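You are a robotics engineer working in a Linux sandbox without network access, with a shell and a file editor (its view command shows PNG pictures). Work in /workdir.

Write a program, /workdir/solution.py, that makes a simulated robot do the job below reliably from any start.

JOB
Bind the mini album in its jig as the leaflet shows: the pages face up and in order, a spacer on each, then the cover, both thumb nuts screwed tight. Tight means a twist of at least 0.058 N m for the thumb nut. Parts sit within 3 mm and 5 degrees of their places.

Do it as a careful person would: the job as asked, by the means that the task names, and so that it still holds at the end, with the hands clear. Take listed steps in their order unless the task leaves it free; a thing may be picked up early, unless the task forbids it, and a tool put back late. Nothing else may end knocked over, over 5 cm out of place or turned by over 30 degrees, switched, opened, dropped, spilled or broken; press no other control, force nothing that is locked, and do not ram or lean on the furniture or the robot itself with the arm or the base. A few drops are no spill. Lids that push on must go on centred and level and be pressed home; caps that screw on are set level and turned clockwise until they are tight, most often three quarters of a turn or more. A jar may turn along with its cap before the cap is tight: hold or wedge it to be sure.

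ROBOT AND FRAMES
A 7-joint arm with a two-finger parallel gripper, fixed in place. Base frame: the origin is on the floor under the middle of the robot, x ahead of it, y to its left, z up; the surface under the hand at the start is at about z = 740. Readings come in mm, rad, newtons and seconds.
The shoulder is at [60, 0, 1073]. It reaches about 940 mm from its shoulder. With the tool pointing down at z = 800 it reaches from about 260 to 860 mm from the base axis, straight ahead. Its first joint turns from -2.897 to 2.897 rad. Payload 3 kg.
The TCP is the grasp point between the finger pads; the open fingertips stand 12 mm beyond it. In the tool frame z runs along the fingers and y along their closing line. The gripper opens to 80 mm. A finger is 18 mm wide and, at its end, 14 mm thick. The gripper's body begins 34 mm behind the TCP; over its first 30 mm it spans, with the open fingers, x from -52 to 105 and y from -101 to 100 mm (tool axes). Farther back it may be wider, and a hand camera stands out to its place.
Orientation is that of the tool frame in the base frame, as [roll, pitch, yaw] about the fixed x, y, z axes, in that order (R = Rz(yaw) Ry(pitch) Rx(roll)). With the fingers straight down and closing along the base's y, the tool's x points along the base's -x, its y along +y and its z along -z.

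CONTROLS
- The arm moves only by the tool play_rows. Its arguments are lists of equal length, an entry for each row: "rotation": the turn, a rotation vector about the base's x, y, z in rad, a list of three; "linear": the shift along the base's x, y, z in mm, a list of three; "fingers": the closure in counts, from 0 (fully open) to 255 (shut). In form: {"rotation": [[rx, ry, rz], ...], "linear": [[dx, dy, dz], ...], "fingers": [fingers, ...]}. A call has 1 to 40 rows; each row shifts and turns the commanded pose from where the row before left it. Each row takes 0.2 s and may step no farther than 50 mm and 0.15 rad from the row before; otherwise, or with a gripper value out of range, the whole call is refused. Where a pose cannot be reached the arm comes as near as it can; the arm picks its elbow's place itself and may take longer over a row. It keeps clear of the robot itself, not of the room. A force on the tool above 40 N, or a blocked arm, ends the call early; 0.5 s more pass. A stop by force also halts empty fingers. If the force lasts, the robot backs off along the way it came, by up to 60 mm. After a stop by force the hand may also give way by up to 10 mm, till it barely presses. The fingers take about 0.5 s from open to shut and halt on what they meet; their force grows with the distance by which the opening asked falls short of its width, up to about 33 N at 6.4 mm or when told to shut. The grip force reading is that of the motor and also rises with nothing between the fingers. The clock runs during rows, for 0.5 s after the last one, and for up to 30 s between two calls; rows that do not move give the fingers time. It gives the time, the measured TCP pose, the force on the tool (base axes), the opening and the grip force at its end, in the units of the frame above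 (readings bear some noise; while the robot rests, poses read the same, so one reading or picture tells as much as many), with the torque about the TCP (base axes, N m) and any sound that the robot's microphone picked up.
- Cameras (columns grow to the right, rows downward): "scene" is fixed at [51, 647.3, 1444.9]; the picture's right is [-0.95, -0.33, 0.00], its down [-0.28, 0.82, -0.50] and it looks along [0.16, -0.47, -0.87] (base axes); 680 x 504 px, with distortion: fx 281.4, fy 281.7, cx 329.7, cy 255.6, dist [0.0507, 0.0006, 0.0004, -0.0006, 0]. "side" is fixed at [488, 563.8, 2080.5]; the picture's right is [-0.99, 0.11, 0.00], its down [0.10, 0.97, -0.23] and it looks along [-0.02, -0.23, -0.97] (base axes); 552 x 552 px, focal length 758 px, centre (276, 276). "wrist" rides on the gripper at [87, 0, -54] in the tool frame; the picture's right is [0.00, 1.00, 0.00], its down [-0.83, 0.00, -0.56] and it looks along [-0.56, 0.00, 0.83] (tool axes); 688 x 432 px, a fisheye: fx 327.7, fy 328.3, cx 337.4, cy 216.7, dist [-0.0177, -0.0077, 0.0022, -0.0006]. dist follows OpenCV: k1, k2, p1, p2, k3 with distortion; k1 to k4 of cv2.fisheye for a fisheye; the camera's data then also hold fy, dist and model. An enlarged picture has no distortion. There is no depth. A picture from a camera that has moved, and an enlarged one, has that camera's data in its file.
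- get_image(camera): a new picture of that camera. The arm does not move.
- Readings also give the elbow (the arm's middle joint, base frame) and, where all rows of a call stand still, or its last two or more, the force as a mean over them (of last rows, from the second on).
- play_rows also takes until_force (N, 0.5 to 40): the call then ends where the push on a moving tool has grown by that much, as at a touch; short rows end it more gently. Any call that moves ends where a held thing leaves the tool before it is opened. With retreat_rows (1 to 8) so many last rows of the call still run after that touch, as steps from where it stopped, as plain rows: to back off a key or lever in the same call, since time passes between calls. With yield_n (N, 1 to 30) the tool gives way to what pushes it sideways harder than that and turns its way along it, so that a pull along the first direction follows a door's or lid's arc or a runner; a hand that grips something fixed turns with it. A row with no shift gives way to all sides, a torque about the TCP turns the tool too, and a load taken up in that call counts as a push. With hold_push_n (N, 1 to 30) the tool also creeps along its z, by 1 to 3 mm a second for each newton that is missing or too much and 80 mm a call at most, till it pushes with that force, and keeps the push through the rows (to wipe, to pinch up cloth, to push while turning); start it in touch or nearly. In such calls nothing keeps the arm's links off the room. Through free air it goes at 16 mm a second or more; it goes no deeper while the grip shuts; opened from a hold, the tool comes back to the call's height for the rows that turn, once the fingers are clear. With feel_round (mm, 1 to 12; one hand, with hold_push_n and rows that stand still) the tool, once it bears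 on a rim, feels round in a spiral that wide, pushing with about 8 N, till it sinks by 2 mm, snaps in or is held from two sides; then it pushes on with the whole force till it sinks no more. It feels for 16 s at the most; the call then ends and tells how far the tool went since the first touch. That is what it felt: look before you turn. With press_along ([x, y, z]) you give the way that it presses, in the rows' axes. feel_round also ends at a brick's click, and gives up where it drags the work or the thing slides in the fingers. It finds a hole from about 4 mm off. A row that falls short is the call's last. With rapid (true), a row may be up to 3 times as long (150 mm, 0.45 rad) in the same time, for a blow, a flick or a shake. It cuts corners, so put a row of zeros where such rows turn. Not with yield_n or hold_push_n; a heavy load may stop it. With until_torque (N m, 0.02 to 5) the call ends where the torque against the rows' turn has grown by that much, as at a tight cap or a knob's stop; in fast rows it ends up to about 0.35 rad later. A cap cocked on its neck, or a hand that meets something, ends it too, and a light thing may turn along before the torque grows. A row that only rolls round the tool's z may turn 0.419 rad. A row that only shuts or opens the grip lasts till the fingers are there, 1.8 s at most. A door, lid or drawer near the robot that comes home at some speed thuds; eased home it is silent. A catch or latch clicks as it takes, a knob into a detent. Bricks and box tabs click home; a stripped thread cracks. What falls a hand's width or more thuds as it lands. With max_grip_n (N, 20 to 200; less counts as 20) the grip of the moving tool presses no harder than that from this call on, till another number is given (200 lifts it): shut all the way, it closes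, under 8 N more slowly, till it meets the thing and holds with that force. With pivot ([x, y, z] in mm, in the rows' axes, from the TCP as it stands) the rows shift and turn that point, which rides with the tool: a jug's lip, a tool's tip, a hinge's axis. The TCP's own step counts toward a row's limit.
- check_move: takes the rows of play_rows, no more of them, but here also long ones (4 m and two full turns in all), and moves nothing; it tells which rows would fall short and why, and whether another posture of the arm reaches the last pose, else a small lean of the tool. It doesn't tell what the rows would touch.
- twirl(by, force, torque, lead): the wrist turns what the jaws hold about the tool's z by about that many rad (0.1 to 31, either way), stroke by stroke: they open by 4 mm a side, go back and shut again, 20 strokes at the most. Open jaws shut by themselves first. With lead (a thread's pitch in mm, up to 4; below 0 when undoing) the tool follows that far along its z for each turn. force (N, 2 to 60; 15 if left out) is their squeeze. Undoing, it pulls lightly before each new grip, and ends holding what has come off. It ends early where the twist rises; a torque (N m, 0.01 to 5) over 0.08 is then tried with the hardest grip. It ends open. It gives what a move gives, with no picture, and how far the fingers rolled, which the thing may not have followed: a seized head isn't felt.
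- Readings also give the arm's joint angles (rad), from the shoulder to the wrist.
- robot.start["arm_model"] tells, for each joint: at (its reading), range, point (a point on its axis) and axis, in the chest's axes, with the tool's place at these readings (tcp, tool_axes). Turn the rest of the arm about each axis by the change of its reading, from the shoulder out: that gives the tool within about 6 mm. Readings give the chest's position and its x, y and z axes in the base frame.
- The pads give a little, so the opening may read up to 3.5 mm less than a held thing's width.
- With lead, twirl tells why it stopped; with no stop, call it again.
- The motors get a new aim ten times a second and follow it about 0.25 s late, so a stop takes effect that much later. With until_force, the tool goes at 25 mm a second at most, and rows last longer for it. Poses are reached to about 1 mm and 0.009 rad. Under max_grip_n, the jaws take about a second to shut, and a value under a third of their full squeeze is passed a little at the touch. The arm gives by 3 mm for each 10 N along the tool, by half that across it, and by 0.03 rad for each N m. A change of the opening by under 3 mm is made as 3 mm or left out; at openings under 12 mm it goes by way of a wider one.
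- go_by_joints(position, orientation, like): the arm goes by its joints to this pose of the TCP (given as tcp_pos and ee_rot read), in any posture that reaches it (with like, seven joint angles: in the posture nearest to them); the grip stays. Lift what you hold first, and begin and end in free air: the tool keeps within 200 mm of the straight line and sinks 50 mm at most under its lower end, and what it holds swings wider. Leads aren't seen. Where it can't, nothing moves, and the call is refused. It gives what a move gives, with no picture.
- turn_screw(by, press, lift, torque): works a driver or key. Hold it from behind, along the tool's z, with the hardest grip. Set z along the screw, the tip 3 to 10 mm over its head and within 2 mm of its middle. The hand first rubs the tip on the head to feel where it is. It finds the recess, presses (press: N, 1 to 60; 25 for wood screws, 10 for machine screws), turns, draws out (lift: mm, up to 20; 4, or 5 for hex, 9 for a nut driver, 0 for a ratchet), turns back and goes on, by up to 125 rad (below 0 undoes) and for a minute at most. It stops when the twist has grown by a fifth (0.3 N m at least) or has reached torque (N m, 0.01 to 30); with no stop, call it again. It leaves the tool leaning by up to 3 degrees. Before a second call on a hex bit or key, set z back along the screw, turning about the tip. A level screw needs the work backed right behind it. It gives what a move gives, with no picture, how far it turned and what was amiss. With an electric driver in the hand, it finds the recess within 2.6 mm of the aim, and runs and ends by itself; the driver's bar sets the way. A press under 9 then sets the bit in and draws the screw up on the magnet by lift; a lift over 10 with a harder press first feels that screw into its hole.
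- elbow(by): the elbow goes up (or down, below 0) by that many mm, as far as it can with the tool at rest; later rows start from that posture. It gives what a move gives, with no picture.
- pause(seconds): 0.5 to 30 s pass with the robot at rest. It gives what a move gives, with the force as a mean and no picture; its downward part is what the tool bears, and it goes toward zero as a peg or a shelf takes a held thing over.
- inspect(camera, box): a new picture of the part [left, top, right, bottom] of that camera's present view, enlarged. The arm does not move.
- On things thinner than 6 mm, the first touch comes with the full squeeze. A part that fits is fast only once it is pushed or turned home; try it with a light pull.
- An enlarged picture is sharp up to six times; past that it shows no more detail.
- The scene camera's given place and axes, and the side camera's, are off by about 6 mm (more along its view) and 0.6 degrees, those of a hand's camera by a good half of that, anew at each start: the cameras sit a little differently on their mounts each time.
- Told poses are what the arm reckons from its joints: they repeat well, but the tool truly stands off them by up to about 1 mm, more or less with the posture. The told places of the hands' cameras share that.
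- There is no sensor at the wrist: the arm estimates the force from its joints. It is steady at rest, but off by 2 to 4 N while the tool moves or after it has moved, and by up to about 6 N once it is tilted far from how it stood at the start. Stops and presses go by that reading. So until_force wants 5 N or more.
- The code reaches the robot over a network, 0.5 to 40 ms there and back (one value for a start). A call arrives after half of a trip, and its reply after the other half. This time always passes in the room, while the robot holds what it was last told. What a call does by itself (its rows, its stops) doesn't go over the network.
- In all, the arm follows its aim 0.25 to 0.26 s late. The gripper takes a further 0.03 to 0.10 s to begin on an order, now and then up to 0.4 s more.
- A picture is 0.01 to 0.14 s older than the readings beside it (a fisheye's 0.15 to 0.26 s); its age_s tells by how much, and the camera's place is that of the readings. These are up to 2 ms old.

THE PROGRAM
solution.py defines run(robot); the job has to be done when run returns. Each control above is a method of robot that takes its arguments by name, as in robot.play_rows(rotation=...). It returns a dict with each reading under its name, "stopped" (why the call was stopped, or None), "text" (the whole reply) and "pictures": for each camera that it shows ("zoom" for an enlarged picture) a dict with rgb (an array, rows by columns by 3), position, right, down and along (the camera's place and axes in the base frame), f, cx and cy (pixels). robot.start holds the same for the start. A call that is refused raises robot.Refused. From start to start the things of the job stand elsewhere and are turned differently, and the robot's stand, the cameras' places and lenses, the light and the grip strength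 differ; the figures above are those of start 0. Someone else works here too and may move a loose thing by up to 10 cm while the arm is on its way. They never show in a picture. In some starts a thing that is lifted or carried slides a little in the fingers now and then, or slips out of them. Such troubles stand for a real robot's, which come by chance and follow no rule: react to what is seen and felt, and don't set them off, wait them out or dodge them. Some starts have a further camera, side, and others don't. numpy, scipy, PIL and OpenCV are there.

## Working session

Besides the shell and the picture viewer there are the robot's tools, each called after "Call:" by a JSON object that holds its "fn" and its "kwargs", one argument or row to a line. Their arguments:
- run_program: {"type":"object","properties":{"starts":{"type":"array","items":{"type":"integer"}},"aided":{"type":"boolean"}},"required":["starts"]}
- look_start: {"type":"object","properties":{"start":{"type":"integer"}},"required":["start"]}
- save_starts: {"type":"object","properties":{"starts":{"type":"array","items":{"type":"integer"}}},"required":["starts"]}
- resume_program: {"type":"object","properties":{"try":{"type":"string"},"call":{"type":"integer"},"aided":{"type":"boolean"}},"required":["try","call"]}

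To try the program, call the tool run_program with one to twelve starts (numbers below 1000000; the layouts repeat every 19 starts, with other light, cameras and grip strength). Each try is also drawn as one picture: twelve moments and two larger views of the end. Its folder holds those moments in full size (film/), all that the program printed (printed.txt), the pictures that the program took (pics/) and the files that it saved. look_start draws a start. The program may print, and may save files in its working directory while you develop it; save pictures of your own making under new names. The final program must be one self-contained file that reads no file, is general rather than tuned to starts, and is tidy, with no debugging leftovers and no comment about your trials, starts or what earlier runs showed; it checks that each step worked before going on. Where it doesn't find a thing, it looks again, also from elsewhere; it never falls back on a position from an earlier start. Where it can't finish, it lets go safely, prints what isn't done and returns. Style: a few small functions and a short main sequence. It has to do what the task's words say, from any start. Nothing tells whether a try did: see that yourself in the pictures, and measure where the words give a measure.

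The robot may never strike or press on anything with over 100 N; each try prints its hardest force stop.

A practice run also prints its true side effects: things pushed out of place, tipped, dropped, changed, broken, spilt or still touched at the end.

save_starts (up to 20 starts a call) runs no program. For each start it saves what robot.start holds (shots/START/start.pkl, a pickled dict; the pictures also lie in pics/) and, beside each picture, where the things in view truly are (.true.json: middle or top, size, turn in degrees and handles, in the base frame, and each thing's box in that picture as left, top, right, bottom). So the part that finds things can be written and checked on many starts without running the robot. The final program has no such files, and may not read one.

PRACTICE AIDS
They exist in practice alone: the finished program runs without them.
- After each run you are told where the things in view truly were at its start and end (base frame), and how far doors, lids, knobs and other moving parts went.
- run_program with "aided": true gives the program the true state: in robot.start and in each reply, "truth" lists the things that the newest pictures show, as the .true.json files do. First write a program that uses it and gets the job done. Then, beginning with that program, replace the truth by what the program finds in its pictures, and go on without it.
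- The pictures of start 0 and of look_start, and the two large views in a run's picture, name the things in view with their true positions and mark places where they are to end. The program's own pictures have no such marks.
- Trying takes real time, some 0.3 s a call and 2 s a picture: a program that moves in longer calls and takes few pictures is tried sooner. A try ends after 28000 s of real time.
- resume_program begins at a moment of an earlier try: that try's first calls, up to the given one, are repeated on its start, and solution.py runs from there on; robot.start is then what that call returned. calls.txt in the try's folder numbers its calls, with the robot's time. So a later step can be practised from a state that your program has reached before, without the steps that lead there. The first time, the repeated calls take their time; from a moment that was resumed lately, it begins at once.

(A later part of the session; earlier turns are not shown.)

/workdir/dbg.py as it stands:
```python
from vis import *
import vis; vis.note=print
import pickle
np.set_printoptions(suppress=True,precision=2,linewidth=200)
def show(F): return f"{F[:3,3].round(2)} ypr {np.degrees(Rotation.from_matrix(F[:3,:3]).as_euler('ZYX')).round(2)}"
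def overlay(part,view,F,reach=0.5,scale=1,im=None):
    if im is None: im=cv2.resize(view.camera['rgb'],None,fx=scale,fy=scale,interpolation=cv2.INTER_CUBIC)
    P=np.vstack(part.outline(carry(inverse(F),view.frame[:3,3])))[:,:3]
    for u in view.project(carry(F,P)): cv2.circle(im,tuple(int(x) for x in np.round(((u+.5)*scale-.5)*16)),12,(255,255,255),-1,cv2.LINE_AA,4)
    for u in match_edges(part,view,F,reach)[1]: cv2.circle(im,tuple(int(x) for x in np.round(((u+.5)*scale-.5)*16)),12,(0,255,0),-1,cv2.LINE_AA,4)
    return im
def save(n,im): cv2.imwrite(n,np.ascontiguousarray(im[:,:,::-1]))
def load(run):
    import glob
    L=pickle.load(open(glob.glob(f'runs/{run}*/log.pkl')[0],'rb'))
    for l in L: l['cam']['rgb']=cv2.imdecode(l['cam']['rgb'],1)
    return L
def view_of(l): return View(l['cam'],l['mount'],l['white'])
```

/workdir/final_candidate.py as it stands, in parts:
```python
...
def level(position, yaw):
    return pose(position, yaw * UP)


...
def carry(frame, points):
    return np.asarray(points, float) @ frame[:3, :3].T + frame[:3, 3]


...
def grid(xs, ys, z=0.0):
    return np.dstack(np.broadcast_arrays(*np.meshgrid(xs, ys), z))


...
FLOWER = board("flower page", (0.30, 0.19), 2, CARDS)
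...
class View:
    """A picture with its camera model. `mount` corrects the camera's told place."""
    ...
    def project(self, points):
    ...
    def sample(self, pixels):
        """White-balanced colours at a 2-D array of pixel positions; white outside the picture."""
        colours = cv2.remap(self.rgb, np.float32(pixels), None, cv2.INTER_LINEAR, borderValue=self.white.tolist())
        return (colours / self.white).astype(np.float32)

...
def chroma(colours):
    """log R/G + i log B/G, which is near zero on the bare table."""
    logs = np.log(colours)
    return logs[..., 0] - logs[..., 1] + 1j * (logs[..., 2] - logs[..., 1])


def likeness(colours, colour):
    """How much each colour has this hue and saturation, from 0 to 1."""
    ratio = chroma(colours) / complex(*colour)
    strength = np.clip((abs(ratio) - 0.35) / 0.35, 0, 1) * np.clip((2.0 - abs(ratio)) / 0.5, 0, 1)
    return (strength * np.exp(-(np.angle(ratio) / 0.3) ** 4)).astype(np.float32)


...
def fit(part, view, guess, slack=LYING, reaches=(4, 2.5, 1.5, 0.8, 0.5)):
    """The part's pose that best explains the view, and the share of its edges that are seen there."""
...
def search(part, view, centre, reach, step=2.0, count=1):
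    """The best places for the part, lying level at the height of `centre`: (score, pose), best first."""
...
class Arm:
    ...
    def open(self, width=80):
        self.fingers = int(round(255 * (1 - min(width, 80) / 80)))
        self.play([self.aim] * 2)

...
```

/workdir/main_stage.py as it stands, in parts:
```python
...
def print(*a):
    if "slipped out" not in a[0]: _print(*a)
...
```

Call:
{"fn": "run_program", "kwargs": {
  "starts": [259,260,261,262,263,264,265,266,267,268,269,270]
}}

```text
start 259: the program ran to its end; ended at 1042 s after 371 calls; force stops 0; side effects: none; picture: runs/074_start259/film.png
truly, at the start (base frame, mm): heart page middle [244.0, 491.0, 755.0], turned -43.0 degrees; spacer strip middle [359.0, 151.0, 754.0], turned -22.0 degrees; star page middle [495.0, 59.0, 755.0], turned -47.0 degrees; spacer strip middle [371.0, 183.0, 754.0], turned -22.0 degrees; leaf page middle [180.0, 427.0, 755.0], turned -46.0 degrees; spacer strip middle [384.0, 214.0, 754.0], turned -22.0 degrees; butterfly page middle [620.0, 188.0, 755.0], turned -41.0 degrees; spacer strip middle [396.0, 246.0, 754.0], turned -22.0 degrees; flower page middle [307.0, 555.0, 755.0], turned -47.0 degrees; spacer strip middle [409.0, 278.0, 754.0], turned -22.0 degrees; album cover middle [558.0, 124.0, 753.0], turned -43.0 degrees; thumb nut middle [486.0, 470.0, 746.0], turned -115.0 degrees; thumb nut middle [711.0, 389.0, 746.0], turned -80.0 degrees; spacer rest middle [384.0, 214.0, 746.0], turned -22.0 degrees; page rest middle [558.0, 124.0, 746.0], turned -44.0 degrees; album back middle [453.0, 364.0, 778.0], turned -45.0 degrees
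truly, at the end (base frame, mm): heart page middle [453.0, 364.0, 762.0], turned -45.0 degrees; spacer strip middle [467.0, 379.0, 786.0], turned -45.0 degrees; star page middle [453.0, 364.0, 768.0], turned -45.0 degrees; spacer strip middle [467.0, 379.0, 781.0], turned -45.0 degrees; leaf page middle [453.0, 364.0, 774.0], turned -45.0 degrees; spacer strip middle [467.0, 379.0, 775.0], turned -45.0 degrees; butterfly page middle [453.0, 364.0, 780.0], turned -44.0 degrees; spacer strip middle [467.0, 379.0, 769.0], turned -45.0 degrees; flower page middle [453.0, 364.0, 785.0], turned -45.0 degrees; spacer strip middle [467.0, 379.0, 763.0], turned -45.0 degrees; album cover middle [453.0, 364.0, 790.0], turned -45.0 degrees; thumb nut middle [436.0, 411.0, 797.0], turned 68.0 degrees; thumb nut middle [500.0, 347.0, 797.0], turned 5.0 degrees; album back middle [453.0, 364.0, 778.0], turned -45.0 degrees; spacer rest middle [384.0, 214.0, 746.0], turned -22.0 degrees; page rest middle [558.0, 124.0, 746.0], turned -44.0 degrees

start 260: the program ran to its end; ended at 1022 s after 357 calls; force stops 0; side effects: none; picture: runs/074_start260/film.png
truly, at the start (base frame, mm): heart page middle [271.0, 460.0, 755.0], turned -51.0 degrees; spacer strip middle [302.0, 237.0, 754.0], turned -46.0 degrees; star page middle [462.0, 80.0, 755.0], turned -50.0 degrees; spacer strip middle [326.0, 261.0, 754.0], turned -46.0 degrees; leaf page middle [199.0, 406.0, 755.0], turned -54.0 degrees; spacer strip middle [351.0, 284.0, 754.0], turned -46.0 degrees; butterfly page middle [594.0, 202.0, 755.0], turned -44.0 degrees; spacer strip middle [375.0, 308.0, 754.0], turned -46.0 degrees; flower page middle [344.0, 514.0, 755.0], turned -55.0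 degrees; spacer strip middle [400.0, 332.0, 754.0], turned -46.0 degrees; album cover middle [528.0, 141.0, 753.0], turned -46.0 degrees; thumb nut middle [547.0, 438.0, 746.0], turned 33.0 degrees; thumb nut middle [509.0, 421.0, 746.0], turned -65.0 degrees; page rest middle [528.0, 141.0, 746.0], turned -47.0 degrees; spacer rest middle [350.0, 284.0, 746.0], turned -46.0 degrees; album back middle [453.0, 364.0, 778.0], turned -45.0 degrees
truly, at the end (base frame, mm): heart page middle [453.0, 364.0, 762.0], turned -45.0 degrees; spacer strip middle [468.0, 378.0, 781.0], turned -45.0 degrees; star page middle [453.0, 364.0, 768.0], turned -45.0 degrees; spacer strip middle [468.0, 378.0, 775.0], turned -45.0 degrees; leaf page middle [454.0, 364.0, 774.0], turned -45.0 degrees; spacer strip middle [468.0, 378.0, 769.0], turned -45.0 degrees; butterfly page middle [453.0, 364.0, 780.0], turned -45.0 degrees; spacer strip middle [468.0, 378.0, 763.0], turned -45.0 degrees; flower page middle [453.0, 364.0, 785.0], turned -45.0 degrees; spacer strip middle [468.0, 378.0, 786.0], turned -45.0 degrees; album cover middle [453.0, 364.0, 790.0], turned -45.0 degrees; thumb nut middle [500.0, 347.0, 797.0], turned -126.0 degrees; thumb nut middle [436.0, 410.0, 797.0], turned 142.0 degrees; album back middle [453.0, 364.0, 778.0], turned -45.0 degrees; spacer rest middle [350.0, 284.0, 746.0], turned -46.0 degrees; page rest middle [528.0, 141.0, 746.0], turned -47.0 degrees

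start 261: the program ran to its end; ended at 1035 s after 355 calls; force stops 0; side effects: none; picture: runs/074_start261/film.png
truly, at the start (base frame, mm): heart page middle [387.0, 378.0, 755.0], turned -44.0 degrees; spacer strip middle [368.0, 148.0, 754.0], turned -56.0 degrees; star page middle [639.0, 22.0, 755.0], turned -47.0 degrees; spacer strip middle [396.0, 167.0, 754.0], turned -56.0 degrees; leaf page middle [322.0, 315.0, 755.0], turned -47.0 degrees; spacer strip middle [424.0, 186.0, 754.0], turned -56.0 degrees; butterfly page middle [764.0, 151.0, 755.0], turned -41.0 degrees; spacer strip middle [452.0, 205.0, 754.0], turned -56.0 degrees; flower page middle [451.0, 440.0, 755.0], turned -48.0 degrees; spacer strip middle [480.0, 225.0, 754.0], turned -56.0 degrees; album cover middle [702.0, 86.0, 753.0], turned -43.0 degrees; thumb nut middle [245.0, 379.0, 746.0], turned -103.0 degrees; thumb nut middle [540.0, 110.0, 746.0], turned 158.0 degrees; spacer rest middle [424.0, 186.0, 746.0], turned -56.0 degrees; page rest middle [702.0, 86.0, 746.0], turned -44.0 degrees; album back middle [559.0, 258.0, 778.0], turned -45.0 degrees
truly, at the end (base frame, mm): heart page middle [559.0, 258.0, 762.0], turned -45.0 degrees; spacer strip middle [574.0, 272.0, 786.0], turned -45.0 degrees; star page middle [559.0, 258.0, 768.0], turned -45.0 degrees; spacer strip middle [574.0, 272.0, 781.0], turned -45.0 degrees; leaf page middle [559.0, 258.0, 774.0], turned -45.0 degrees; spacer strip middle [574.0, 273.0, 775.0], turned -45.0 degrees; butterfly page middle [559.0, 258.0, 780.0], turned -45.0 degrees; spacer strip middle [574.0, 273.0, 769.0], turned -45.0 degrees; flower page middle [559.0, 258.0, 785.0], turned -45.0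 degrees; spacer strip middle [574.0, 273.0, 763.0], turned -45.0 degrees; album cover middle [560.0, 257.0, 790.0], turned -45.0 degrees; thumb nut middle [606.0, 241.0, 797.0], turned 22.0 degrees; thumb nut middle [542.0, 304.0, 797.0], turned -25.0 degrees; album back middle [559.0, 258.0, 778.0], turned -45.0 degrees; spacer rest middle [424.0, 186.0, 746.0], turned -56.0 degrees; page rest middle [702.0, 86.0, 746.0], turned -44.0 degrees

start 262: the program ran to its end; ended at 1054 s after 368 calls; force stops 0; side effects: none; picture: runs/074_start262/film.png
truly, at the start (base frame, mm): heart page middle [383.0, -210.0, 755.0], turned -139.0 degrees; spacer strip middle [174.0, -274.0, 754.0], turned -127.0 degrees; star page middle [10.0, -488.0, 755.0], turned -141.0 degrees; spacer strip middle [201.0, -295.0, 754.0], turned -127.0 degrees; leaf page middle [326.0, -140.0, 755.0], turned -142.0 degrees; spacer strip middle [228.0, -315.0, 754.0], turned -127.0 degrees; butterfly page middle [131.0, -621.0, 755.0], turned -135.0 degrees; spacer strip middle [256.0, -336.0, 754.0], turned -127.0 degrees; flower page middle [440.0, -279.0, 755.0], turned -143.0 degrees; spacer strip middle [283.0, -357.0, 754.0], turned -127.0 degrees; album cover middle [71.0, -554.0, 753.0], turned -137.0 degrees; thumb nut middle [307.0, -540.0, 746.0], turned -48.0 degrees; thumb nut middle [106.0, -351.0, 746.0], turned 149.0 degrees; album back middle [293.0, -453.0, 778.0], turned -135.0 degrees; spacer rest middle [228.0, -315.0, 746.0], turned -127.0 degrees; leaflet middle [479.0, -628.0, 873.0], turned -127.0 degrees
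truly, at the end (base frame, mm): heart page middle [293.0, -454.0, 762.0], turned -135.0 degrees; spacer strip middle [308.0, -469.0, 786.0], turned -135.0 degrees; star page middle [293.0, -454.0, 768.0], turned -135.0 degrees; spacer strip middle [308.0, -469.0, 781.0], turned -135.0 degrees; leaf page middle [293.0, -454.0, 774.0], turned -135.0 degrees; spacer strip middle [308.0, -469.0, 775.0], turned -135.0 degrees; butterfly page middle [293.0, -454.0, 780.0], turned -135.0 degrees; spacer strip middle [308.0, -468.0, 763.0], turned -135.0 degrees; flower page middle [293.0, -454.0, 785.0], turned -135.0 degrees; spacer strip middle [308.0, -468.0, 769.0], turned -135.0 degrees; album cover middle [293.0, -454.0, 790.0], turned -135.0 degrees; thumb nut middle [340.0, -436.0, 797.0], turned 130.0 degrees; thumb nut middle [276.0, -500.0, 797.0], turned 8.0 degrees; album back middle [293.0, -454.0, 778.0], turned -135.0 degrees; spacer rest middle [228.0, -315.0, 746.0], turned -127.0 degrees; page rest middle [383.0, -210.0, 746.0], turned -141.0 degrees
The star page slipped out of the fingers; looking for it.

start 263: the program ran to its end; ended at 990 s after 340 calls; force stops 0; side effects: none; picture: runs/074_start263/film.png
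truly, at the start (base frame, mm): heart page middle [445.0, 432.0, 755.0], turned -27.0 degrees; spacer strip middle [471.0, 156.0, 754.0], turned -34.0 degrees; star page middle [620.0, 52.0, 755.0], turned -53.0 degrees; spacer strip middle [490.0, 185.0, 754.0], turned -34.0 degrees; leaf page middle [401.0, 354.0, 755.0], turned -30.0 degrees; spacer strip middle [509.0, 213.0, 754.0], turned -34.0 degrees; butterfly page middle [758.0, 167.0, 755.0], turned -47.0 degrees; spacer strip middle [528.0, 241.0, 754.0], turned -34.0 degrees; flower page middle [488.0, 511.0, 755.0], turned -31.0 degrees; spacer strip middle [546.0, 270.0, 754.0], turned -34.0 degrees; album cover middle [689.0, 110.0, 753.0], turned -49.0 degrees; thumb nut middle [636.0, 457.0, 746.0], turned 44.0 degrees; thumb nut middle [734.0, 384.0, 746.0], turned 55.0 degrees; page rest middle [445.0, 432.0, 746.0], turned -29.0 degrees
truly, at the end (base frame, mm): heart page middle [630.0, 329.0, 762.0], turned -45.0 degrees; spacer strip middle [645.0, 343.0, 786.0], turned -45.0 degrees; star page middle [631.0, 328.0, 768.0], turned -45.0 degrees; spacer strip middle [645.0, 344.0, 781.0], turned -44.0 degrees; leaf page middle [630.0, 329.0, 774.0], turned -45.0 degrees; spacer strip middle [645.0, 343.0, 775.0], turned -45.0 degrees; butterfly page middle [631.0, 328.0, 780.0], turned -45.0 degrees; spacer strip middle [645.0, 343.0, 769.0], turned -44.0 degrees; flower page middle [630.0, 329.0, 785.0], turned -45.0 degrees; spacer strip middle [645.0, 344.0, 763.0], turned -45.0 degrees; album cover middle [630.0, 329.0, 790.0], turned -45.0 degrees; thumb nut middle [613.0, 375.0, 797.0], turned -127.0 degrees; thumb nut middle [677.0, 312.0, 797.0], turned 85.0 degrees; album back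 middle [630.0, 329.0, 778.0], turned -45.0 degrees; page rest middle [445.0, 432.0, 746.0], turned -29.0 degrees; spacer rest middle [509.0, 213.0, 746.0], turned -34.0 degrees

start 264: the program ran to its end; ended at 1006 s after 356 calls; force stops 0; side effects: none; picture: runs/074_start264/film.png
truly, at the start (base frame, mm): heart page middle [378.0, 542.0, 755.0], turned -52.0 degrees; spacer strip middle [408.0, 242.0, 754.0], turned -42.0 degrees; star page middle [595.0, 122.0, 755.0], turned -47.0 degrees; spacer strip middle [431.0, 267.0, 754.0], turned -42.0 degrees; leaf page middle [305.0, 489.0, 755.0], turned -55.0 degrees; spacer strip middle [454.0, 293.0, 754.0], turned -42.0 degrees; butterfly page middle [720.0, 252.0, 755.0], turned -41.0 degrees; spacer strip middle [476.0, 318.0, 754.0], turned -42.0 degrees; flower page middle [451.0, 595.0, 755.0], turned -56.0 degrees; spacer strip middle [499.0, 343.0, 754.0], turned -42.0 degrees; album cover middle [658.0, 187.0, 753.0], turned -43.0 degrees; thumb nut middle [528.0, 519.0, 746.0], turned -30.0 degrees; thumb nut middle [458.0, 446.0, 746.0], turned -109.0 degrees; spacer rest middle [454.0, 293.0, 746.0], turned -42.0 degrees; page rest middle [378.0, 542.0, 746.0], turned -54.0 degrees; album back middle [559.0, 400.0, 778.0], turned -45.0 degrees
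truly, at the end (base frame, mm): heart page middle [560.0, 399.0, 762.0], turned -45.0 degrees; spacer strip middle [574.0, 414.0, 786.0], turned -45.0 degrees; star page middle [560.0, 399.0, 768.0], turned -45.0 degrees; spacer strip middle [574.0, 414.0, 781.0], turned -45.0 degrees; leaf page middle [560.0, 399.0, 774.0], turned -45.0 degrees; spacer strip middle [574.0, 414.0, 775.0], turned -45.0 degrees; butterfly page middle [560.0, 399.0, 780.0], turned -45.0 degrees; spacer strip middle [574.0, 414.0, 769.0], turned -45.0 degrees; flower page middle [560.0, 399.0, 785.0], turned -45.0 degrees; spacer strip middle [574.0, 414.0, 763.0], turned -45.0 degrees; album cover middle [559.0, 399.0, 790.0], turned -45.0 degrees; thumb nut middle [543.0, 446.0, 797.0], turned 130.0 degrees; thumb nut middle [607.0, 383.0, 797.0], turned 154.0 degrees; album back middle [560.0, 399.0, 778.0], turned -45.0 degrees; spacer rest middle [454.0, 293.0, 746.0], turned -42.0 degrees; page rest middle [378.0, 542.0, 746.0], turned -54.0 degrees

start 265: the program ran to its end; ended at 921 s after 409 calls; force stops 2, the hardest at 44 N; side effects: none; picture: runs/074_start265/film.png
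truly, at the start (base frame, mm): heart page middle [382.0, 455.0, 755.0], turned -56.0 degrees; spacer strip middle [421.0, 144.0, 754.0], turned -41.0 degrees; star page middle [590.0, 36.0, 755.0], turned -53.0 degrees; spacer strip middle [444.0, 170.0, 754.0], turned -41.0 degrees; leaf page middle [306.0, 407.0, 755.0], turned -59.0 degrees; spacer strip middle [466.0, 195.0, 754.0], turned -41.0 degrees; butterfly page middle [729.0, 151.0, 755.0], turned -47.0 degrees; spacer strip middle [489.0, 221.0, 754.0], turned -41.0 degrees; flower page middle [458.0, 502.0, 755.0], turned -60.0 degrees; spacer strip middle [511.0, 246.0, 754.0], turned -41.0 degrees; album cover middle [660.0, 93.0, 753.0], turned -49.0 degrees; thumb nut middle [619.0, 402.0, 746.0], turned 36.0 degrees; thumb nut middle [782.0, 210.0, 746.0], turned -19.0 degrees; page rest middle [382.0, 455.0, 746.0], turned -58.0 degrees; album back middle [559.0, 329.0, 778.0], turned -45.0 degrees; spacer rest middle [466.0, 195.0, 746.0], turned -41.0 degrees
truly, at the end (base frame, mm): heart page middle [560.0, 329.0, 762.0], turned -45.0 degrees; spacer strip middle [575.0, 343.0, 781.0], turned -45.0 degrees; star page middle [560.0, 329.0, 768.0], turned -45.0 degrees; spacer strip middle [575.0, 343.0, 787.0], turned -45.0 degrees; leaf page middle [560.0, 329.0, 774.0], turned -45.0 degrees; spacer strip middle [575.0, 343.0, 775.0], turned -45.0 degrees; butterfly page middle [560.0, 329.0, 780.0], turned -45.0 degrees; spacer strip middle [575.0, 344.0, 769.0], turned -45.0 degrees; flower page middle [560.0, 329.0, 786.0], turned -45.0 degrees; spacer strip middle [575.0, 344.0, 763.0], turned -45.0 degrees; album cover middle [560.0, 328.0, 790.0], turned -45.0 degrees; thumb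 nut middle [543.0, 375.0, 798.0], turned -78.0 degrees; thumb nut middle [864.0, 258.0, 746.0], turned -25.0 degrees; album back middle [560.0, 329.0, 778.0], turned -45.0 degrees; page rest middle [660.0, 93.0, 746.0], turned -50.0 degrees; spacer rest middle [466.0, 195.0, 746.0], turned -41.0 degrees
The heart page slipped out of the fingers; looking for it.
The spacer strip slipped out of the fingers; looking for it.
The leaf page slipped out of the fingers; looking for it.
Stopped: no thumb nut could be found and taken. Not done: thumb nut, last tightening of both nuts

start 266: the program ran to its end; ended at 1088 s after 370 calls; force stops 0; side effects: none; picture: runs/074_start266/film.png
truly, at the start (base frame, mm): heart page middle [331.0, 414.0, 755.0], turned -29.0 degrees; spacer strip middle [408.0, 176.0, 754.0], turned -37.0 degrees; star page middle [570.0, 105.0, 755.0], turned -64.0 degrees; spacer strip middle [428.0, 204.0, 754.0], turned -37.0 degrees; leaf page middle [285.0, 337.0, 755.0], turned -32.0 degrees; spacer strip middle [449.0, 231.0, 754.0], turned -37.0 degrees; butterfly page middle [726.0, 193.0, 755.0], turned -58.0 degrees; spacer strip middle [469.0, 258.0, 754.0], turned -37.0 degrees; flower page middle [377.0, 491.0, 755.0], turned -33.0 degrees; spacer strip middle [489.0, 285.0, 754.0], turned -37.0 degrees; album cover middle [648.0, 149.0, 753.0], turned -60.0 degrees; thumb nut middle [436.0, 554.0, 746.0], turned 18.0 degrees; thumb nut middle [597.0, 430.0, 746.0], turned 108.0 degrees; page rest middle [331.0, 414.0, 746.0], turned -31.0 degrees; album back middle [559.0, 329.0, 778.0], turned -45.0 degrees; spacer rest middle [449.0, 231.0, 746.0], turned -37.0 degrees
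truly, at the end (base frame, mm): heart page middle [560.0, 328.0, 762.0], turned -45.0 degrees; spacer strip middle [574.0, 343.0, 786.0], turned -45.0 degrees; star page middle [559.0, 328.0, 768.0], turned -44.0 degrees; spacer strip middle [574.0, 343.0, 781.0], turned -45.0 degrees; leaf page middle [560.0, 328.0, 774.0], turned -44.0 degrees; spacer strip middle [574.0, 343.0, 769.0], turned -45.0 degrees; butterfly page middle [560.0, 328.0, 780.0], turned -45.0 degrees; spacer strip middle [574.0, 343.0, 763.0], turned -45.0 degrees; flower page middle [560.0, 328.0, 785.0], turned -44.0 degrees; spacer strip middle [574.0, 343.0, 775.0], turned -45.0 degrees; album cover middle [560.0, 328.0, 790.0], turned -44.0 degrees; thumb nut middle [542.0, 375.0, 797.0], turned -141.0 degrees; thumb nut middle [606.0, 312.0, 797.0], turned -55.0 degrees; album back middle [559.0, 329.0, 778.0], turned -45.0 degrees; spacer rest middle [449.0, 231.0, 746.0], turned -37.0 degrees; page rest middle [648.0, 149.0, 746.0], turned -61.0 degrees

start 267: the program ran to its end; ended at 463 s after 247 calls; force stops 0; side effects: none; picture: runs/074_start267/film.png
truly, at the start (base frame, mm): heart page middle [358.0, 368.0, 755.0], turned -47.0 degrees; spacer strip middle [434.0, 168.0, 754.0], turned -43.0 degrees; star page middle [607.0, 46.0, 755.0], turned -50.0 degrees; spacer strip middle [457.0, 193.0, 754.0], turned -43.0 degrees; leaf page middle [290.0, 309.0, 755.0], turned -50.0 degrees; spacer strip middle [480.0, 218.0, 754.0], turned -43.0 degrees; butterfly page middle [739.0, 168.0, 755.0], turned -44.0 degrees; spacer strip middle [504.0, 243.0, 754.0], turned -43.0 degrees; flower page middle [425.0, 428.0, 755.0], turned -51.0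 degrees; spacer strip middle [527.0, 268.0, 754.0], turned -43.0 degrees; album cover middle [673.0, 107.0, 753.0], turned -46.0 degrees; thumb nut middle [482.0, 518.0, 746.0], turned -86.0 degrees; thumb nut middle [589.0, 406.0, 746.0], turned -87.0 degrees; spacer rest middle [480.0, 218.0, 746.0], turned -43.0 degrees; page rest middle [673.0, 107.0, 746.0], turned -47.0 degrees; album back middle [595.0, 293.0, 778.0], turned -45.0 degrees
truly, at the end (base frame, mm): heart page middle [595.0, 293.0, 762.0], turned -45.0 degrees; spacer strip middle [610.0, 307.0, 774.0], turned -45.0 degrees; star page middle [595.0, 293.0, 768.0], turned -45.0 degrees; spacer strip middle [610.0, 307.0, 780.0], turned -45.0 degrees; leaf page middle [595.0, 293.0, 774.0], turned -45.0 degrees; spacer strip middle [610.0, 307.0, 769.0], turned -45.0 degrees; butterfly page middle [595.0, 293.0, 779.0], turned -45.0 degrees; spacer strip middle [610.0, 308.0, 763.0], turned -45.0 degrees; flower page middle [425.0, 428.0, 755.0], turned -51.0 degrees; spacer strip middle [527.0, 268.0, 754.0], turned -43.0 degrees; album cover middle [673.0, 107.0, 753.0], turned -46.0 degrees; thumb nut middle [482.0, 518.0, 746.0], turned -86.0 degrees; thumb nut middle [589.0, 406.0, 746.0], turned -87.0 degrees; page rest middle [673.0, 107.0, 746.0], turned -47.0 degrees; album back middle [595.0, 293.0, 778.0], turned -45.0 degrees; spacer rest middle [480.0, 218.0, 746.0], turned -43.0 degrees
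Stopped: no flower page could be found and taken. Not done: flower page, spacer strip, album cover, thumb nut, thumb nut, last tightening of both nuts

start 268: the program ran to its end; ended at 1026 s after 373 calls; force stops 0; side effects: none; picture: runs/074_start268/film.png
truly, at the start (base frame, mm): heart page middle [262.0, 381.0, 755.0], turned -42.0 degrees; spacer strip middle [362.0, 169.0, 754.0], turned -41.0 degrees; star page middle [532.0, 13.0, 755.0], turned -54.0 degrees; spacer strip middle [384.0, 194.0, 754.0], turned -41.0 degrees; leaf page middle [199.0, 316.0, 755.0], turned -45.0 degrees; spacer strip middle [407.0, 220.0, 754.0], turned -41.0 degrees; butterfly page middle [672.0, 125.0, 755.0], turned -48.0 degrees; spacer strip middle [429.0, 245.0, 754.0], turned -41.0 degrees; flower page middle [324.0, 445.0, 755.0], turned -46.0 degrees; spacer strip middle [451.0, 271.0, 754.0], turned -41.0 degrees; album cover middle [602.0, 69.0, 753.0], turned -50.0 degrees; thumb nut middle [648.0, 286.0, 746.0], turned 63.0 degrees; thumb nut middle [497.0, 160.0, 746.0], turned 32.0 degrees; page rest middle [602.0, 69.0, 746.0], turned -51.0 degrees; spacer rest middle [407.0, 220.0, 746.0], turned -41.0 degrees; album back middle [524.0, 293.0, 778.0], turned -45.0 degrees
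truly, at the end (base frame, mm): heart page middle [524.0, 294.0, 762.0], turned -45.0 degrees; spacer strip middle [538.0, 308.0, 781.0], turned -45.0 degrees; star page middle [524.0, 294.0, 768.0], turned -45.0 degrees; spacer strip middle [538.0, 308.0, 775.0], turned -45.0 degrees; leaf page middle [524.0, 293.0, 774.0], turned -45.0 degrees; spacer strip middle [538.0, 308.0, 769.0], turned -45.0 degrees; butterfly page middle [524.0, 294.0, 780.0], turned -44.0 degrees; spacer strip middle [538.0, 308.0, 763.0], turned -45.0 degrees; flower page middle [524.0, 294.0, 785.0], turned -45.0 degrees; spacer strip middle [539.0, 309.0, 786.0], turned -45.0 degrees; album cover middle [524.0, 294.0, 790.0], turned -45.0 degrees; thumb nut middle [506.0, 340.0, 797.0], turned -95.0 degrees; thumb nut middle [571.0, 277.0, 797.0], turned -131.0 degrees; album back middle [524.0, 294.0, 778.0], turned -45.0 degrees; spacer rest middle [406.0, 220.0, 746.0], turned -41.0 degrees; page rest middle [602.0, 69.0, 746.0], turned -51.0 degrees

start 269: the program ran to its end; ended at 1139 s after 391 calls; force stops 0; side effects: none; picture: runs/074_start269/film.png
truly, at the start (base frame, mm): heart page middle [-13.0, 483.0, 755.0], turned 13.0 degrees; spacer strip middle [180.0, 317.0, 754.0], turned -17.0 degrees; star page middle [410.0, 399.0, 755.0], turned -12.0 degrees; spacer strip middle [190.0, 350.0, 754.0], turned -17.0 degrees; leaf page middle [3.0, 395.0, 755.0], turned 10.0 degrees; spacer strip middle [200.0, 382.0, 754.0], turned -17.0 degrees; butterfly page middle [439.0, 577.0, 755.0], turned -6.0 degrees; spacer strip middle [209.0, 415.0, 754.0], turned -17.0 degrees; flower page middle [-30.0, 572.0, 755.0], turned 9.0 degrees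; spacer strip middle [219.0, 448.0, 754.0], turned -17.0 degrees; album cover middle [425.0, 488.0, 753.0], turned -8.0 degrees; thumb nut middle [105.0, 447.0, 746.0], turned 7.0 degrees; thumb nut middle [230.0, 587.0, 746.0], turned -69.0 degrees; page rest middle [-13.0, 483.0, 746.0], turned 11.0 degrees; album back middle [213.0, 528.0, 778.0], turned 0.0 degrees; spacer rest middle [200.0, 382.0, 746.0], turned -17.0 degrees
truly, at the end (base frame, mm): heart page middle [213.0, 525.0, 763.0], turned -1.0 degrees; spacer strip middle [214.0, 547.0, 787.0], turned 0.0 degrees; star page middle [213.0, 525.0, 769.0], turned -1.0 degrees; spacer strip middle [213.0, 547.0, 781.0], turned 0.0 degrees; leaf page middle [213.0, 526.0, 775.0], turned 0.0 degrees; spacer strip middle [214.0, 546.0, 775.0], turned 0.0 degrees; butterfly page middle [213.0, 526.0, 781.0], turned 0.0 degrees; spacer strip middle [213.0, 546.0, 763.0], turned 0.0 degrees; flower page middle [213.0, 526.0, 787.0], turned 0.0 degrees; spacer strip middle [213.0, 546.0, 769.0], turned 0.0 degrees; album cover middle [213.0, 526.0, 791.0], turned 0.0 degrees; thumb nut middle [258.0, 547.0, 798.0], turned 179.0 degrees; thumb nut middle [168.0, 548.0, 798.0], turned -83.0 degrees; album back middle [213.0, 526.0, 779.0], turned 0.0 degrees; spacer rest middle [200.0, 382.0, 746.0], turned -17.0 degrees; page rest middle [-13.0, 483.0, 746.0], turned 11.0 degrees
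The thumb nut slipped out of the fingers; looking for it.

start 270: the program ran to its end; ended at 968 s after 338 calls; force stops 0; side effects: none; picture: runs/074_start270/film.png
truly, at the start (base frame, mm): heart page middle [333.0, 427.0, 755.0], turned -39.0 degrees; spacer strip middle [375.0, 146.0, 754.0], turned -26.0 degrees; star page middle [584.0, 44.0, 755.0], turned -57.0 degrees; spacer strip middle [390.0, 177.0, 754.0], turned -26.0 degrees; leaf page middle [275.0, 359.0, 755.0], turned -42.0 degrees; spacer strip middle [405.0, 207.0, 754.0], turned -26.0 degrees; butterfly page middle [729.0, 151.0, 755.0], turned -51.0 degrees; spacer strip middle [420.0, 238.0, 754.0], turned -26.0 degrees; flower page middle [392.0, 495.0, 755.0], turned -43.0 degrees; spacer strip middle [435.0, 268.0, 754.0], turned -26.0 degrees; album cover middle [656.0, 98.0, 753.0], turned -53.0 degrees; thumb nut middle [656.0, 275.0, 746.0], turned -68.0 degrees; thumb nut middle [500.0, 120.0, 746.0], turned 55.0 degrees; page rest middle [656.0, 98.0, 746.0], turned -54.0 degrees; spacer rest middle [405.0, 207.0, 746.0], turned -26.0 degrees; album back middle [524.0, 293.0, 778.0], turned -45.0 degrees
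truly, at the end (base frame, mm): heart page middle [524.0, 294.0, 762.0], turned -46.0 degrees; spacer strip middle [539.0, 308.0, 786.0], turned -45.0 degrees; star page middle [524.0, 293.0, 768.0], turned -45.0 degrees; spacer strip middle [539.0, 308.0, 781.0], turned -45.0 degrees; leaf page middle [524.0, 294.0, 774.0], turned -45.0 degrees; spacer strip middle [539.0, 308.0, 775.0], turned -45.0 degrees; butterfly page middle [525.0, 293.0, 780.0], turned -45.0 degrees; spacer strip middle [539.0, 308.0, 763.0], turned -45.0 degrees; flower page middle [524.0, 294.0, 785.0], turned -45.0 degrees; spacer strip middle [539.0, 308.0, 769.0], turned -45.0 degrees; album cover middle [524.0, 293.0, 790.0], turned -45.0 degrees; thumb nut middle [507.0, 340.0, 797.0], turned 104.0 degrees; thumb nut middle [571.0, 276.0, 797.0], turned -96.0 degrees; album back middle [524.0, 293.0, 778.0], turned -45.0 degrees; spacer rest middle [405.0, 207.0, 746.0], turned -26.0 degrees; page rest middle [333.0, 427.0, 746.0], turned -41.0 degrees
```

```bash
cd /workdir && ls runs/074_start267/pics/*.png | tail -22 | xargs -n1 basename | tr '\n' ' '; echo; ls runs/074_start265/pics/*.png | tail -28 | xargs -n1 basename | tr '\n' ' '; echo; ls runs/074_start269/pics/*.png | tail -22 | xargs -n1 basename | tr '\n' ' '; echo; cat t60.py; cat mont.py; cat runs/074_start267/pics/$(ls runs/074_start267/pics | grep json | tail -1)
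```

```text
222_zoom.png 225_zoom.png 232_zoom.png 234_wrist.png 236_zoom.png 244_zoom.png 246_zoom.png 248_zoom.png 251_zoom.png 258_zoom.png 260_wrist.png 262_wrist.png 264_wrist.png 266_wrist.png 269_wrist.png 271_wrist.png 273_wrist.png 275_wrist.png 277_wrist.png 279_wrist.png 281_wrist.png 284_wrist.png 
353_zoom.png 360_zoom.png 362_wrist.png 364_zoom.png 372_zoom.png 374_zoom.png 376_zoom.png 379_zoom.png 385_zoom.png 387_wrist.png 389_zoom.png 396_zoom.png 409_zoom.png 411_wrist.png 413_wrist.png 415_zoom.png 418_wrist.png 422_wrist.png 424_zoom.png 432_wrist.png 434_wrist.png 437_wrist.png 439_wrist.png 441_zoom.png 450_wrist.png 452_wrist.png 454_wrist.png 456_wrist.png 
327_zoom.png 329_wrist.png 331_zoom.png 339_zoom.png 341_zoom.png 343_zoom.png 346_zoom.png 352_zoom.png 354_wrist.png 357_zoom.png 368_zoom.png 371_zoom.png 373_zoom.png 379_zoom.png 393_zoom.png 395_wrist.png 397_wrist.png 400_zoom.png 406_zoom.png 421_zoom.png 432_zoom.png 444_zoom.png 
from dbg import *
import re,glob,sys
def album_of(run):
    t=open(glob.glob(f'runs/{run}*/notes.txt')[0]).read()
    m=re.search(r'album \[([^\]]*)\] ypr \[([^\]]*)\] [\d.]+\n',t[t.index('mount'):])
    p=np.array(m[1].split(),float);a=np.array(m[2].split(),float)
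    return pose(p,Rotation.from_euler('ZYX',a,degrees=True).as_rotvec())
if __name__=='__main__':
  for run,k,h in [('057_start241',24,2),('057_start241',25,2),('057_start241',26,2),('057_start235',43,8),('057_start235',44,8),('057_start244',78,14),('057_start237',96,20)]:
    L=load(run); A=album_of(run); v=view_of(L[k]); eye=v.frame[:3,3]
    print(run,k)
    for s,g in search(SPACER,v,np.r_[A[:2,3],756],70,count=2):
        if s<.5: continue
        g=aligned(g,A); sight=eye-g[:3,3]; sight/=sight[2]
        for r in (0,12,24,36):
            f,q=fit(SPACER,v,pose(r*sight)@g)
            print('  ',round(s,2),r,round(q,2),has_holes(v,f),show(inverse(A)@f))
from dbg import *
import sys
ims=[];cache={}
for a in sys.argv[1:]:
    r,k=a.split(':'); cache.setdefault(r,None)
    if cache[r] is None: cache[r]=load(r)
    i=cache[r][int(k)]['cam']['rgb']
    if i.shape[0]==432: i=i[:400,144:544]
    i=cv2.resize(i,(480,480),interpolation=cv2.INTER_AREA if i.shape[0]>480 else cv2.INTER_CUBIC); cv2.putText(i,a,(4,16),0,.55,(255,255,0),1,cv2.LINE_AA); ims.append(i)
while len(ims)>4 and len(ims)%4: ims.append(ims[0]*0)
save('v/a.png',np.vstack([np.hstack(ims[i:i+4]) for i in range(0,len(ims),4)]))
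{"position": [614.4, 144.1, 1133.1], "right": [-0.7005, 0.7136, -0.0016], "down": [0.7098, 0.6971, 0.101], "along": [0.0732, 0.0695, -0.9949], "f": 327.7, "cx": 337.4, "cy": 216.7, "fy": 328.3, "dist": [-0.0177, -0.0077, 0.0022, -0.0006], "model": "fisheye", "age_s": 0.23}
```

View /workdir/runs/074_start267/film.png

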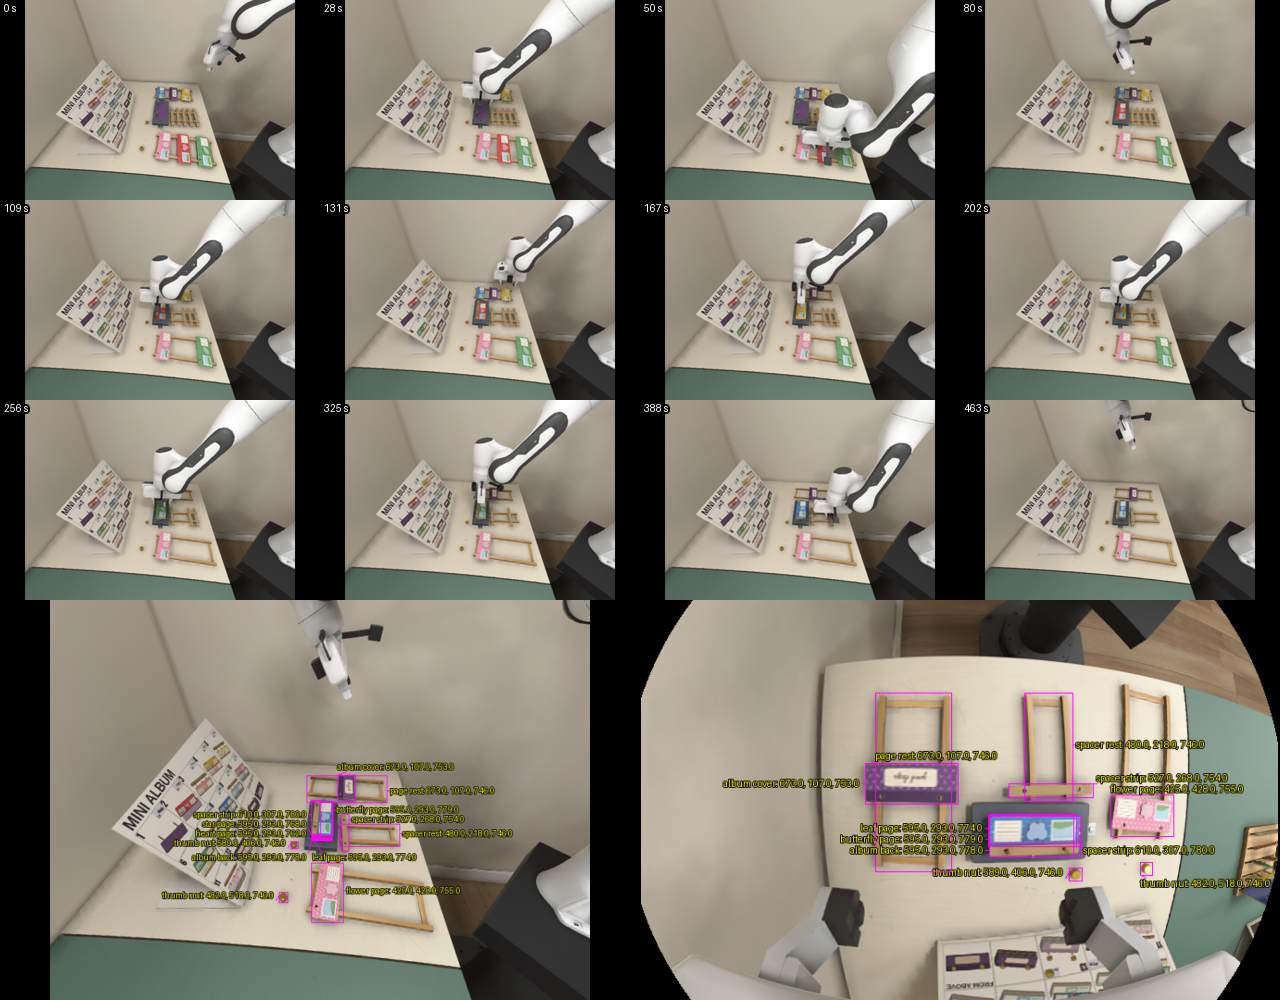

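```bash
cd /workdir && cat dbg.py | head -40; cat > pv.py <<'E'
from dbg import *
import json,glob
from PIL import Image
def pic(run,name,white=None,mount=np.eye(4)):
    d=glob.glob(f'runs/{run}*/pics')[0]
    c=json.load(open(f'{d}/{name}.json')); c['rgb']=np.array(Image.open(f'{d}/{name}.png').convert('RGB'))
    return View(c,mount,white)
E
cat > t75.py <<'E'
from pv import *
run='074_start267'
w=pic(run,'002_wrist').white; print(w)
T=level((425,428,754),np.radians(-51))
for n in (260,262,264,266,269,271):
    v=pic(run,f'{n}_wrist',w)
    r=search(FLOWER,v,np.array([580,280,754.]),440,count=2)
    pts=carry(T,grid(np.arange(-30,30,3),np.arange(14,27,2)))
    col=v.sample(v.project(pts)); ch=chroma(col)
    tab=v.sample(v.project(carry(T,grid(np.arange(-30,30,3),np.arange(40,50,2)))))
    print(n,[(round(float(s),2),show(g),round(fit(FLOWER,v,g)[1],2)) for s,g in r][:1],np.median(col.reshape(-1,3),0)*w,np.round(np.median(ch.real),2),np.round(np.median(ch.imag),2),likeness(col,FLOWER.colour).mean().round(2),np.median(tab.reshape(-1,3),0)*w, pic(run,f'{n}_wrist').white)
E
python t75.py
```

```text
from vis import *
import vis; vis.note=print
import pickle
np.set_printoptions(suppress=True,precision=2,linewidth=200)
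def show(F): return f"{F[:3,3].round(2)} ypr {np.degrees(Rotation.from_matrix(F[:3,:3]).as_euler('ZYX')).round(2)}"
def overlay(part,view,F,reach=0.5,scale=1,im=None):
    if im is None: im=cv2.resize(view.camera['rgb'],None,fx=scale,fy=scale,interpolation=cv2.INTER_CUBIC)
    P=np.vstack(part.outline(carry(inverse(F),view.frame[:3,3])))[:,:3]
    for u in view.project(carry(F,P)): cv2.circle(im,tuple(int(x) for x in np.round(((u+.5)*scale-.5)*16)),12,(255,255,255),-1,cv2.LINE_AA,4)
    for u in match_edges(part,view,F,reach)[1]: cv2.circle(im,tuple(int(x) for x in np.round(((u+.5)*scale-.5)*16)),12,(0,255,0),-1,cv2.LINE_AA,4)
    return im
def save(n,im): cv2.imwrite(n,np.ascontiguousarray(im[:,:,::-1]))
def load(run):
    import glob
    L=pickle.load(open(glob.glob(f'runs/{run}*/log.pkl')[0],'rb'))
    for l in L: l['cam']['rgb']=cv2.imdecode(l['cam']['rgb'],1)
    return L
def view_of(l): return View(l['cam'],l['mount'],l['white'])
[235.55 229.44 206.56]
260 [(0.17, '[796. 412. 754.] ypr [-44.   0.   0.]', np.float64(0.21))] [261.26 248.54 261.09] 0.02 0.15 0.0 [262.75 262.48 260.56] [243.97 227.81 203.99]
262 [(0.26, '[956. 534. 754.] ypr [-60.   0.   0.]', np.float64(0.2))] [260.56 237.74 255.78] 0.06 0.18 0.01 [261.28 249.15 222.47] [242.72 222.21 197.11]
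264 [(0.15, '[668. 118. 754.] ypr [-48.   0.   0.]', np.float64(0.42))] [260.68 234.67 254.24] 0.08 0.19 0.0 [262.63 262.23 255.3 ] [237.43 222.74 199.55]
266 [(0.19, '[814. 426. 754.] ypr [-48.   0.   0.]', np.float64(0.34))] [261.47 250.32 261.24] 0.02 0.14 0.0 [261.82 255.55 224.07] [242.45 224.3  200.5 ]
269 [(0.2, '[796. 408. 754.] ypr [-48.   0.   0.]', np.float64(0.14))] [260.61 230.84 251.78] 0.09 0.19 0.0 [262.76 262.59 259.39] [237.87 221.14 198.81]
271 [(0.15, '[794. 416. 754.] ypr [-44.   0.   0.]', np.float64(0.22))] [261.93 259.04 261.81] -0.02 0.12 0.0 [262.77 262.31 254.55] [244.92 229.69 205.69]
```

```bash
cd /workdir && cat > mp.py <<'E'
import sys,glob,cv2,numpy as np
run=sys.argv[1]; d=glob.glob(f'runs/{run}*/pics')[0]; ims=[]
for n in sys.argv[2:]:
    i=cv2.imread(glob.glob(f'{d}/{n}_*.png')[0])
    c=np.zeros((432,688,3),np.uint8); s=min(432/i.shape[0],688/i.shape[1]); i=cv2.resize(i,None,fx=s,fy=s,interpolation=cv2.INTER_AREA); c[:i.shape[0],:i.shape[1]]=i
    cv2.putText(c,n,(4,16),0,.6,(0,255,255),1,cv2.LINE_AA); ims.append(c)
while len(ims)%2: ims.append(ims[0]*0)
cv2.imwrite('v/a.png',np.vstack([np.hstack(ims[i:i+2]) for i in range(0,len(ims),2)]))
E
python mp.py 074_start267 260 264 269 271
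```

```text
(no output)
```

View /workdir/v/a.png

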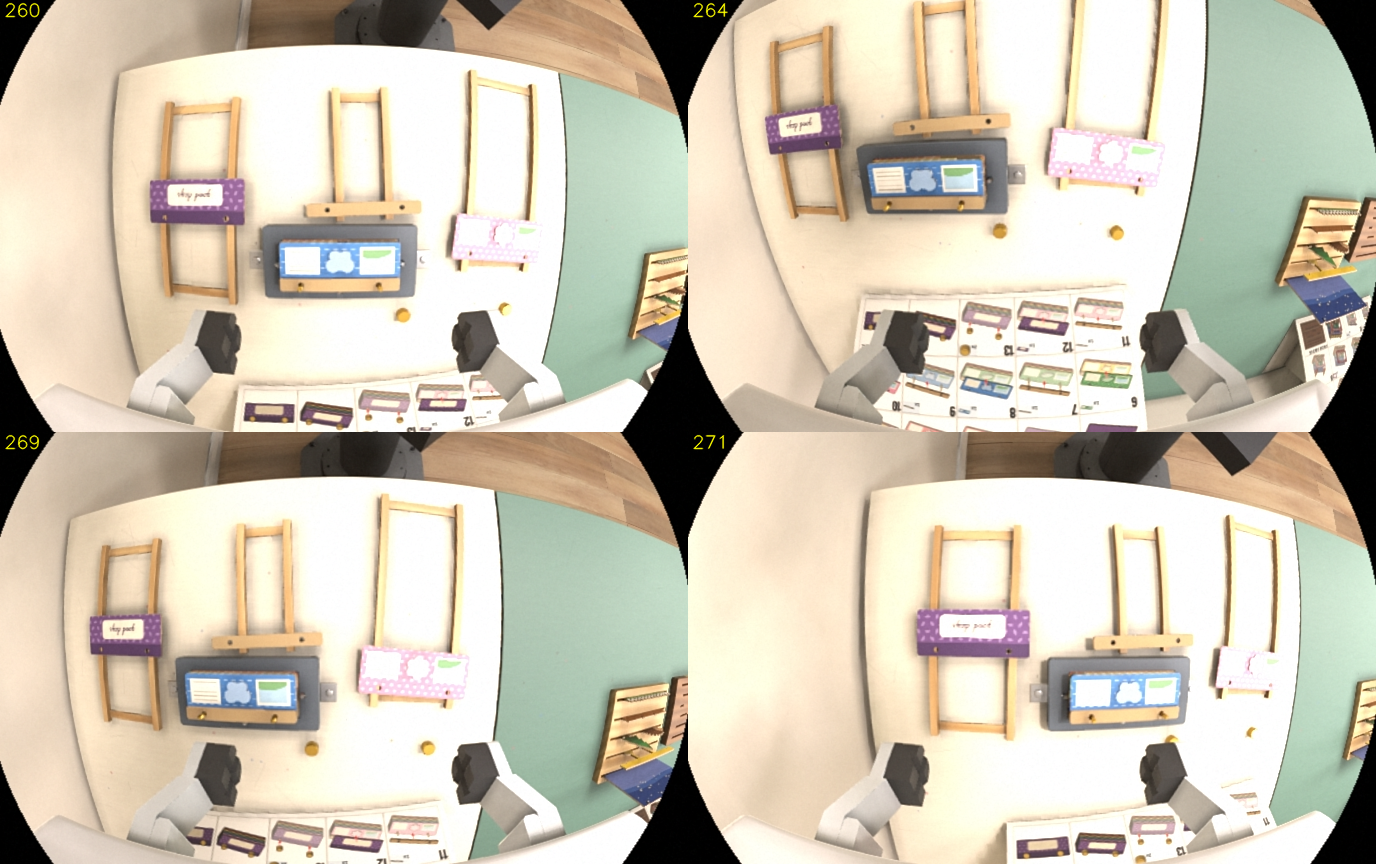

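```bash
cd /workdir && ls runs/074_start267/pics/*.png | xargs -n1 basename | sed 's/.png//' | tr '\n' ' '; cat > t76.py <<'E'
from pv import *
import os
res=[]
for d in sorted(glob.glob('runs/0[2-7]*/pics')):
    f=sorted(glob.glob(d+'/*_wrist.png'))
    if len(f)<8: continue
    im=np.array(Image.open(f[4]).convert('RGB'))
    res.append((round((im.min(2)>250).mean(),3),round((im.max(2)>250).mean(),3),d.split('/')[1].split('start')[1]))
res=sorted({r[2]:r for r in res}.values(),reverse=True)
print(len(res),res[:14])
E
python t76.py | sed 's/np.float64//g'
```

```text
000_scene 000_side 000_wrist 002_wrist 005_wrist 007_wrist 009_zoom 012_zoom 014_zoom 017_zoom 019_zoom 021_zoom 025_wrist 028_zoom 038_zoom 040_zoom 042_zoom 046_zoom 053_zoom 056_wrist 059_zoom 068_zoom 070_zoom 072_zoom 076_zoom 083_zoom 086_wrist 088_zoom 097_zoom 100_zoom 102_zoom 106_zoom 113_zoom 115_wrist 118_zoom 126_zoom 128_zoom 130_zoom 134_zoom 141_zoom 143_wrist 145_zoom 153_zoom 156_zoom 158_zoom 161_zoom 168_zoom 170_wrist 172_zoom 181_wrist 184_zoom 192_zoom 194_zoom 196_zoom 199_zoom 206_zoom 208_wrist 210_zoom 218_zoom 220_zoom 222_zoom 225_zoom 232_zoom 234_wrist 236_zoom 244_zoom 246_zoom 248_zoom 251_zoom 258_zoom 260_wrist 262_wrist 264_wrist 266_wrist 269_wrist 271_wrist 273_wrist 275_wrist 277_wrist 279_wrist 281_wrist 284_wrist 42 [((0.069), (0.263), '267'), ((0.007), (0.066), '233'), ((0.004), (0.03), '232'), ((0.003), (0.101), '247'), ((0.001), (0.049), '249'), ((0.0), (0.084), '264'), ((0.0), (0.07), '244'), ((0.0), (0.048), '241'), ((0.0), (0.034), '263'), ((0.0), (0.034), '248'), ((0.0), (0.023), '235'), ((0.0), (0.017), '270'), ((0.0), (0.005), '254'), ((0.0), (0.003), '255')]
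```

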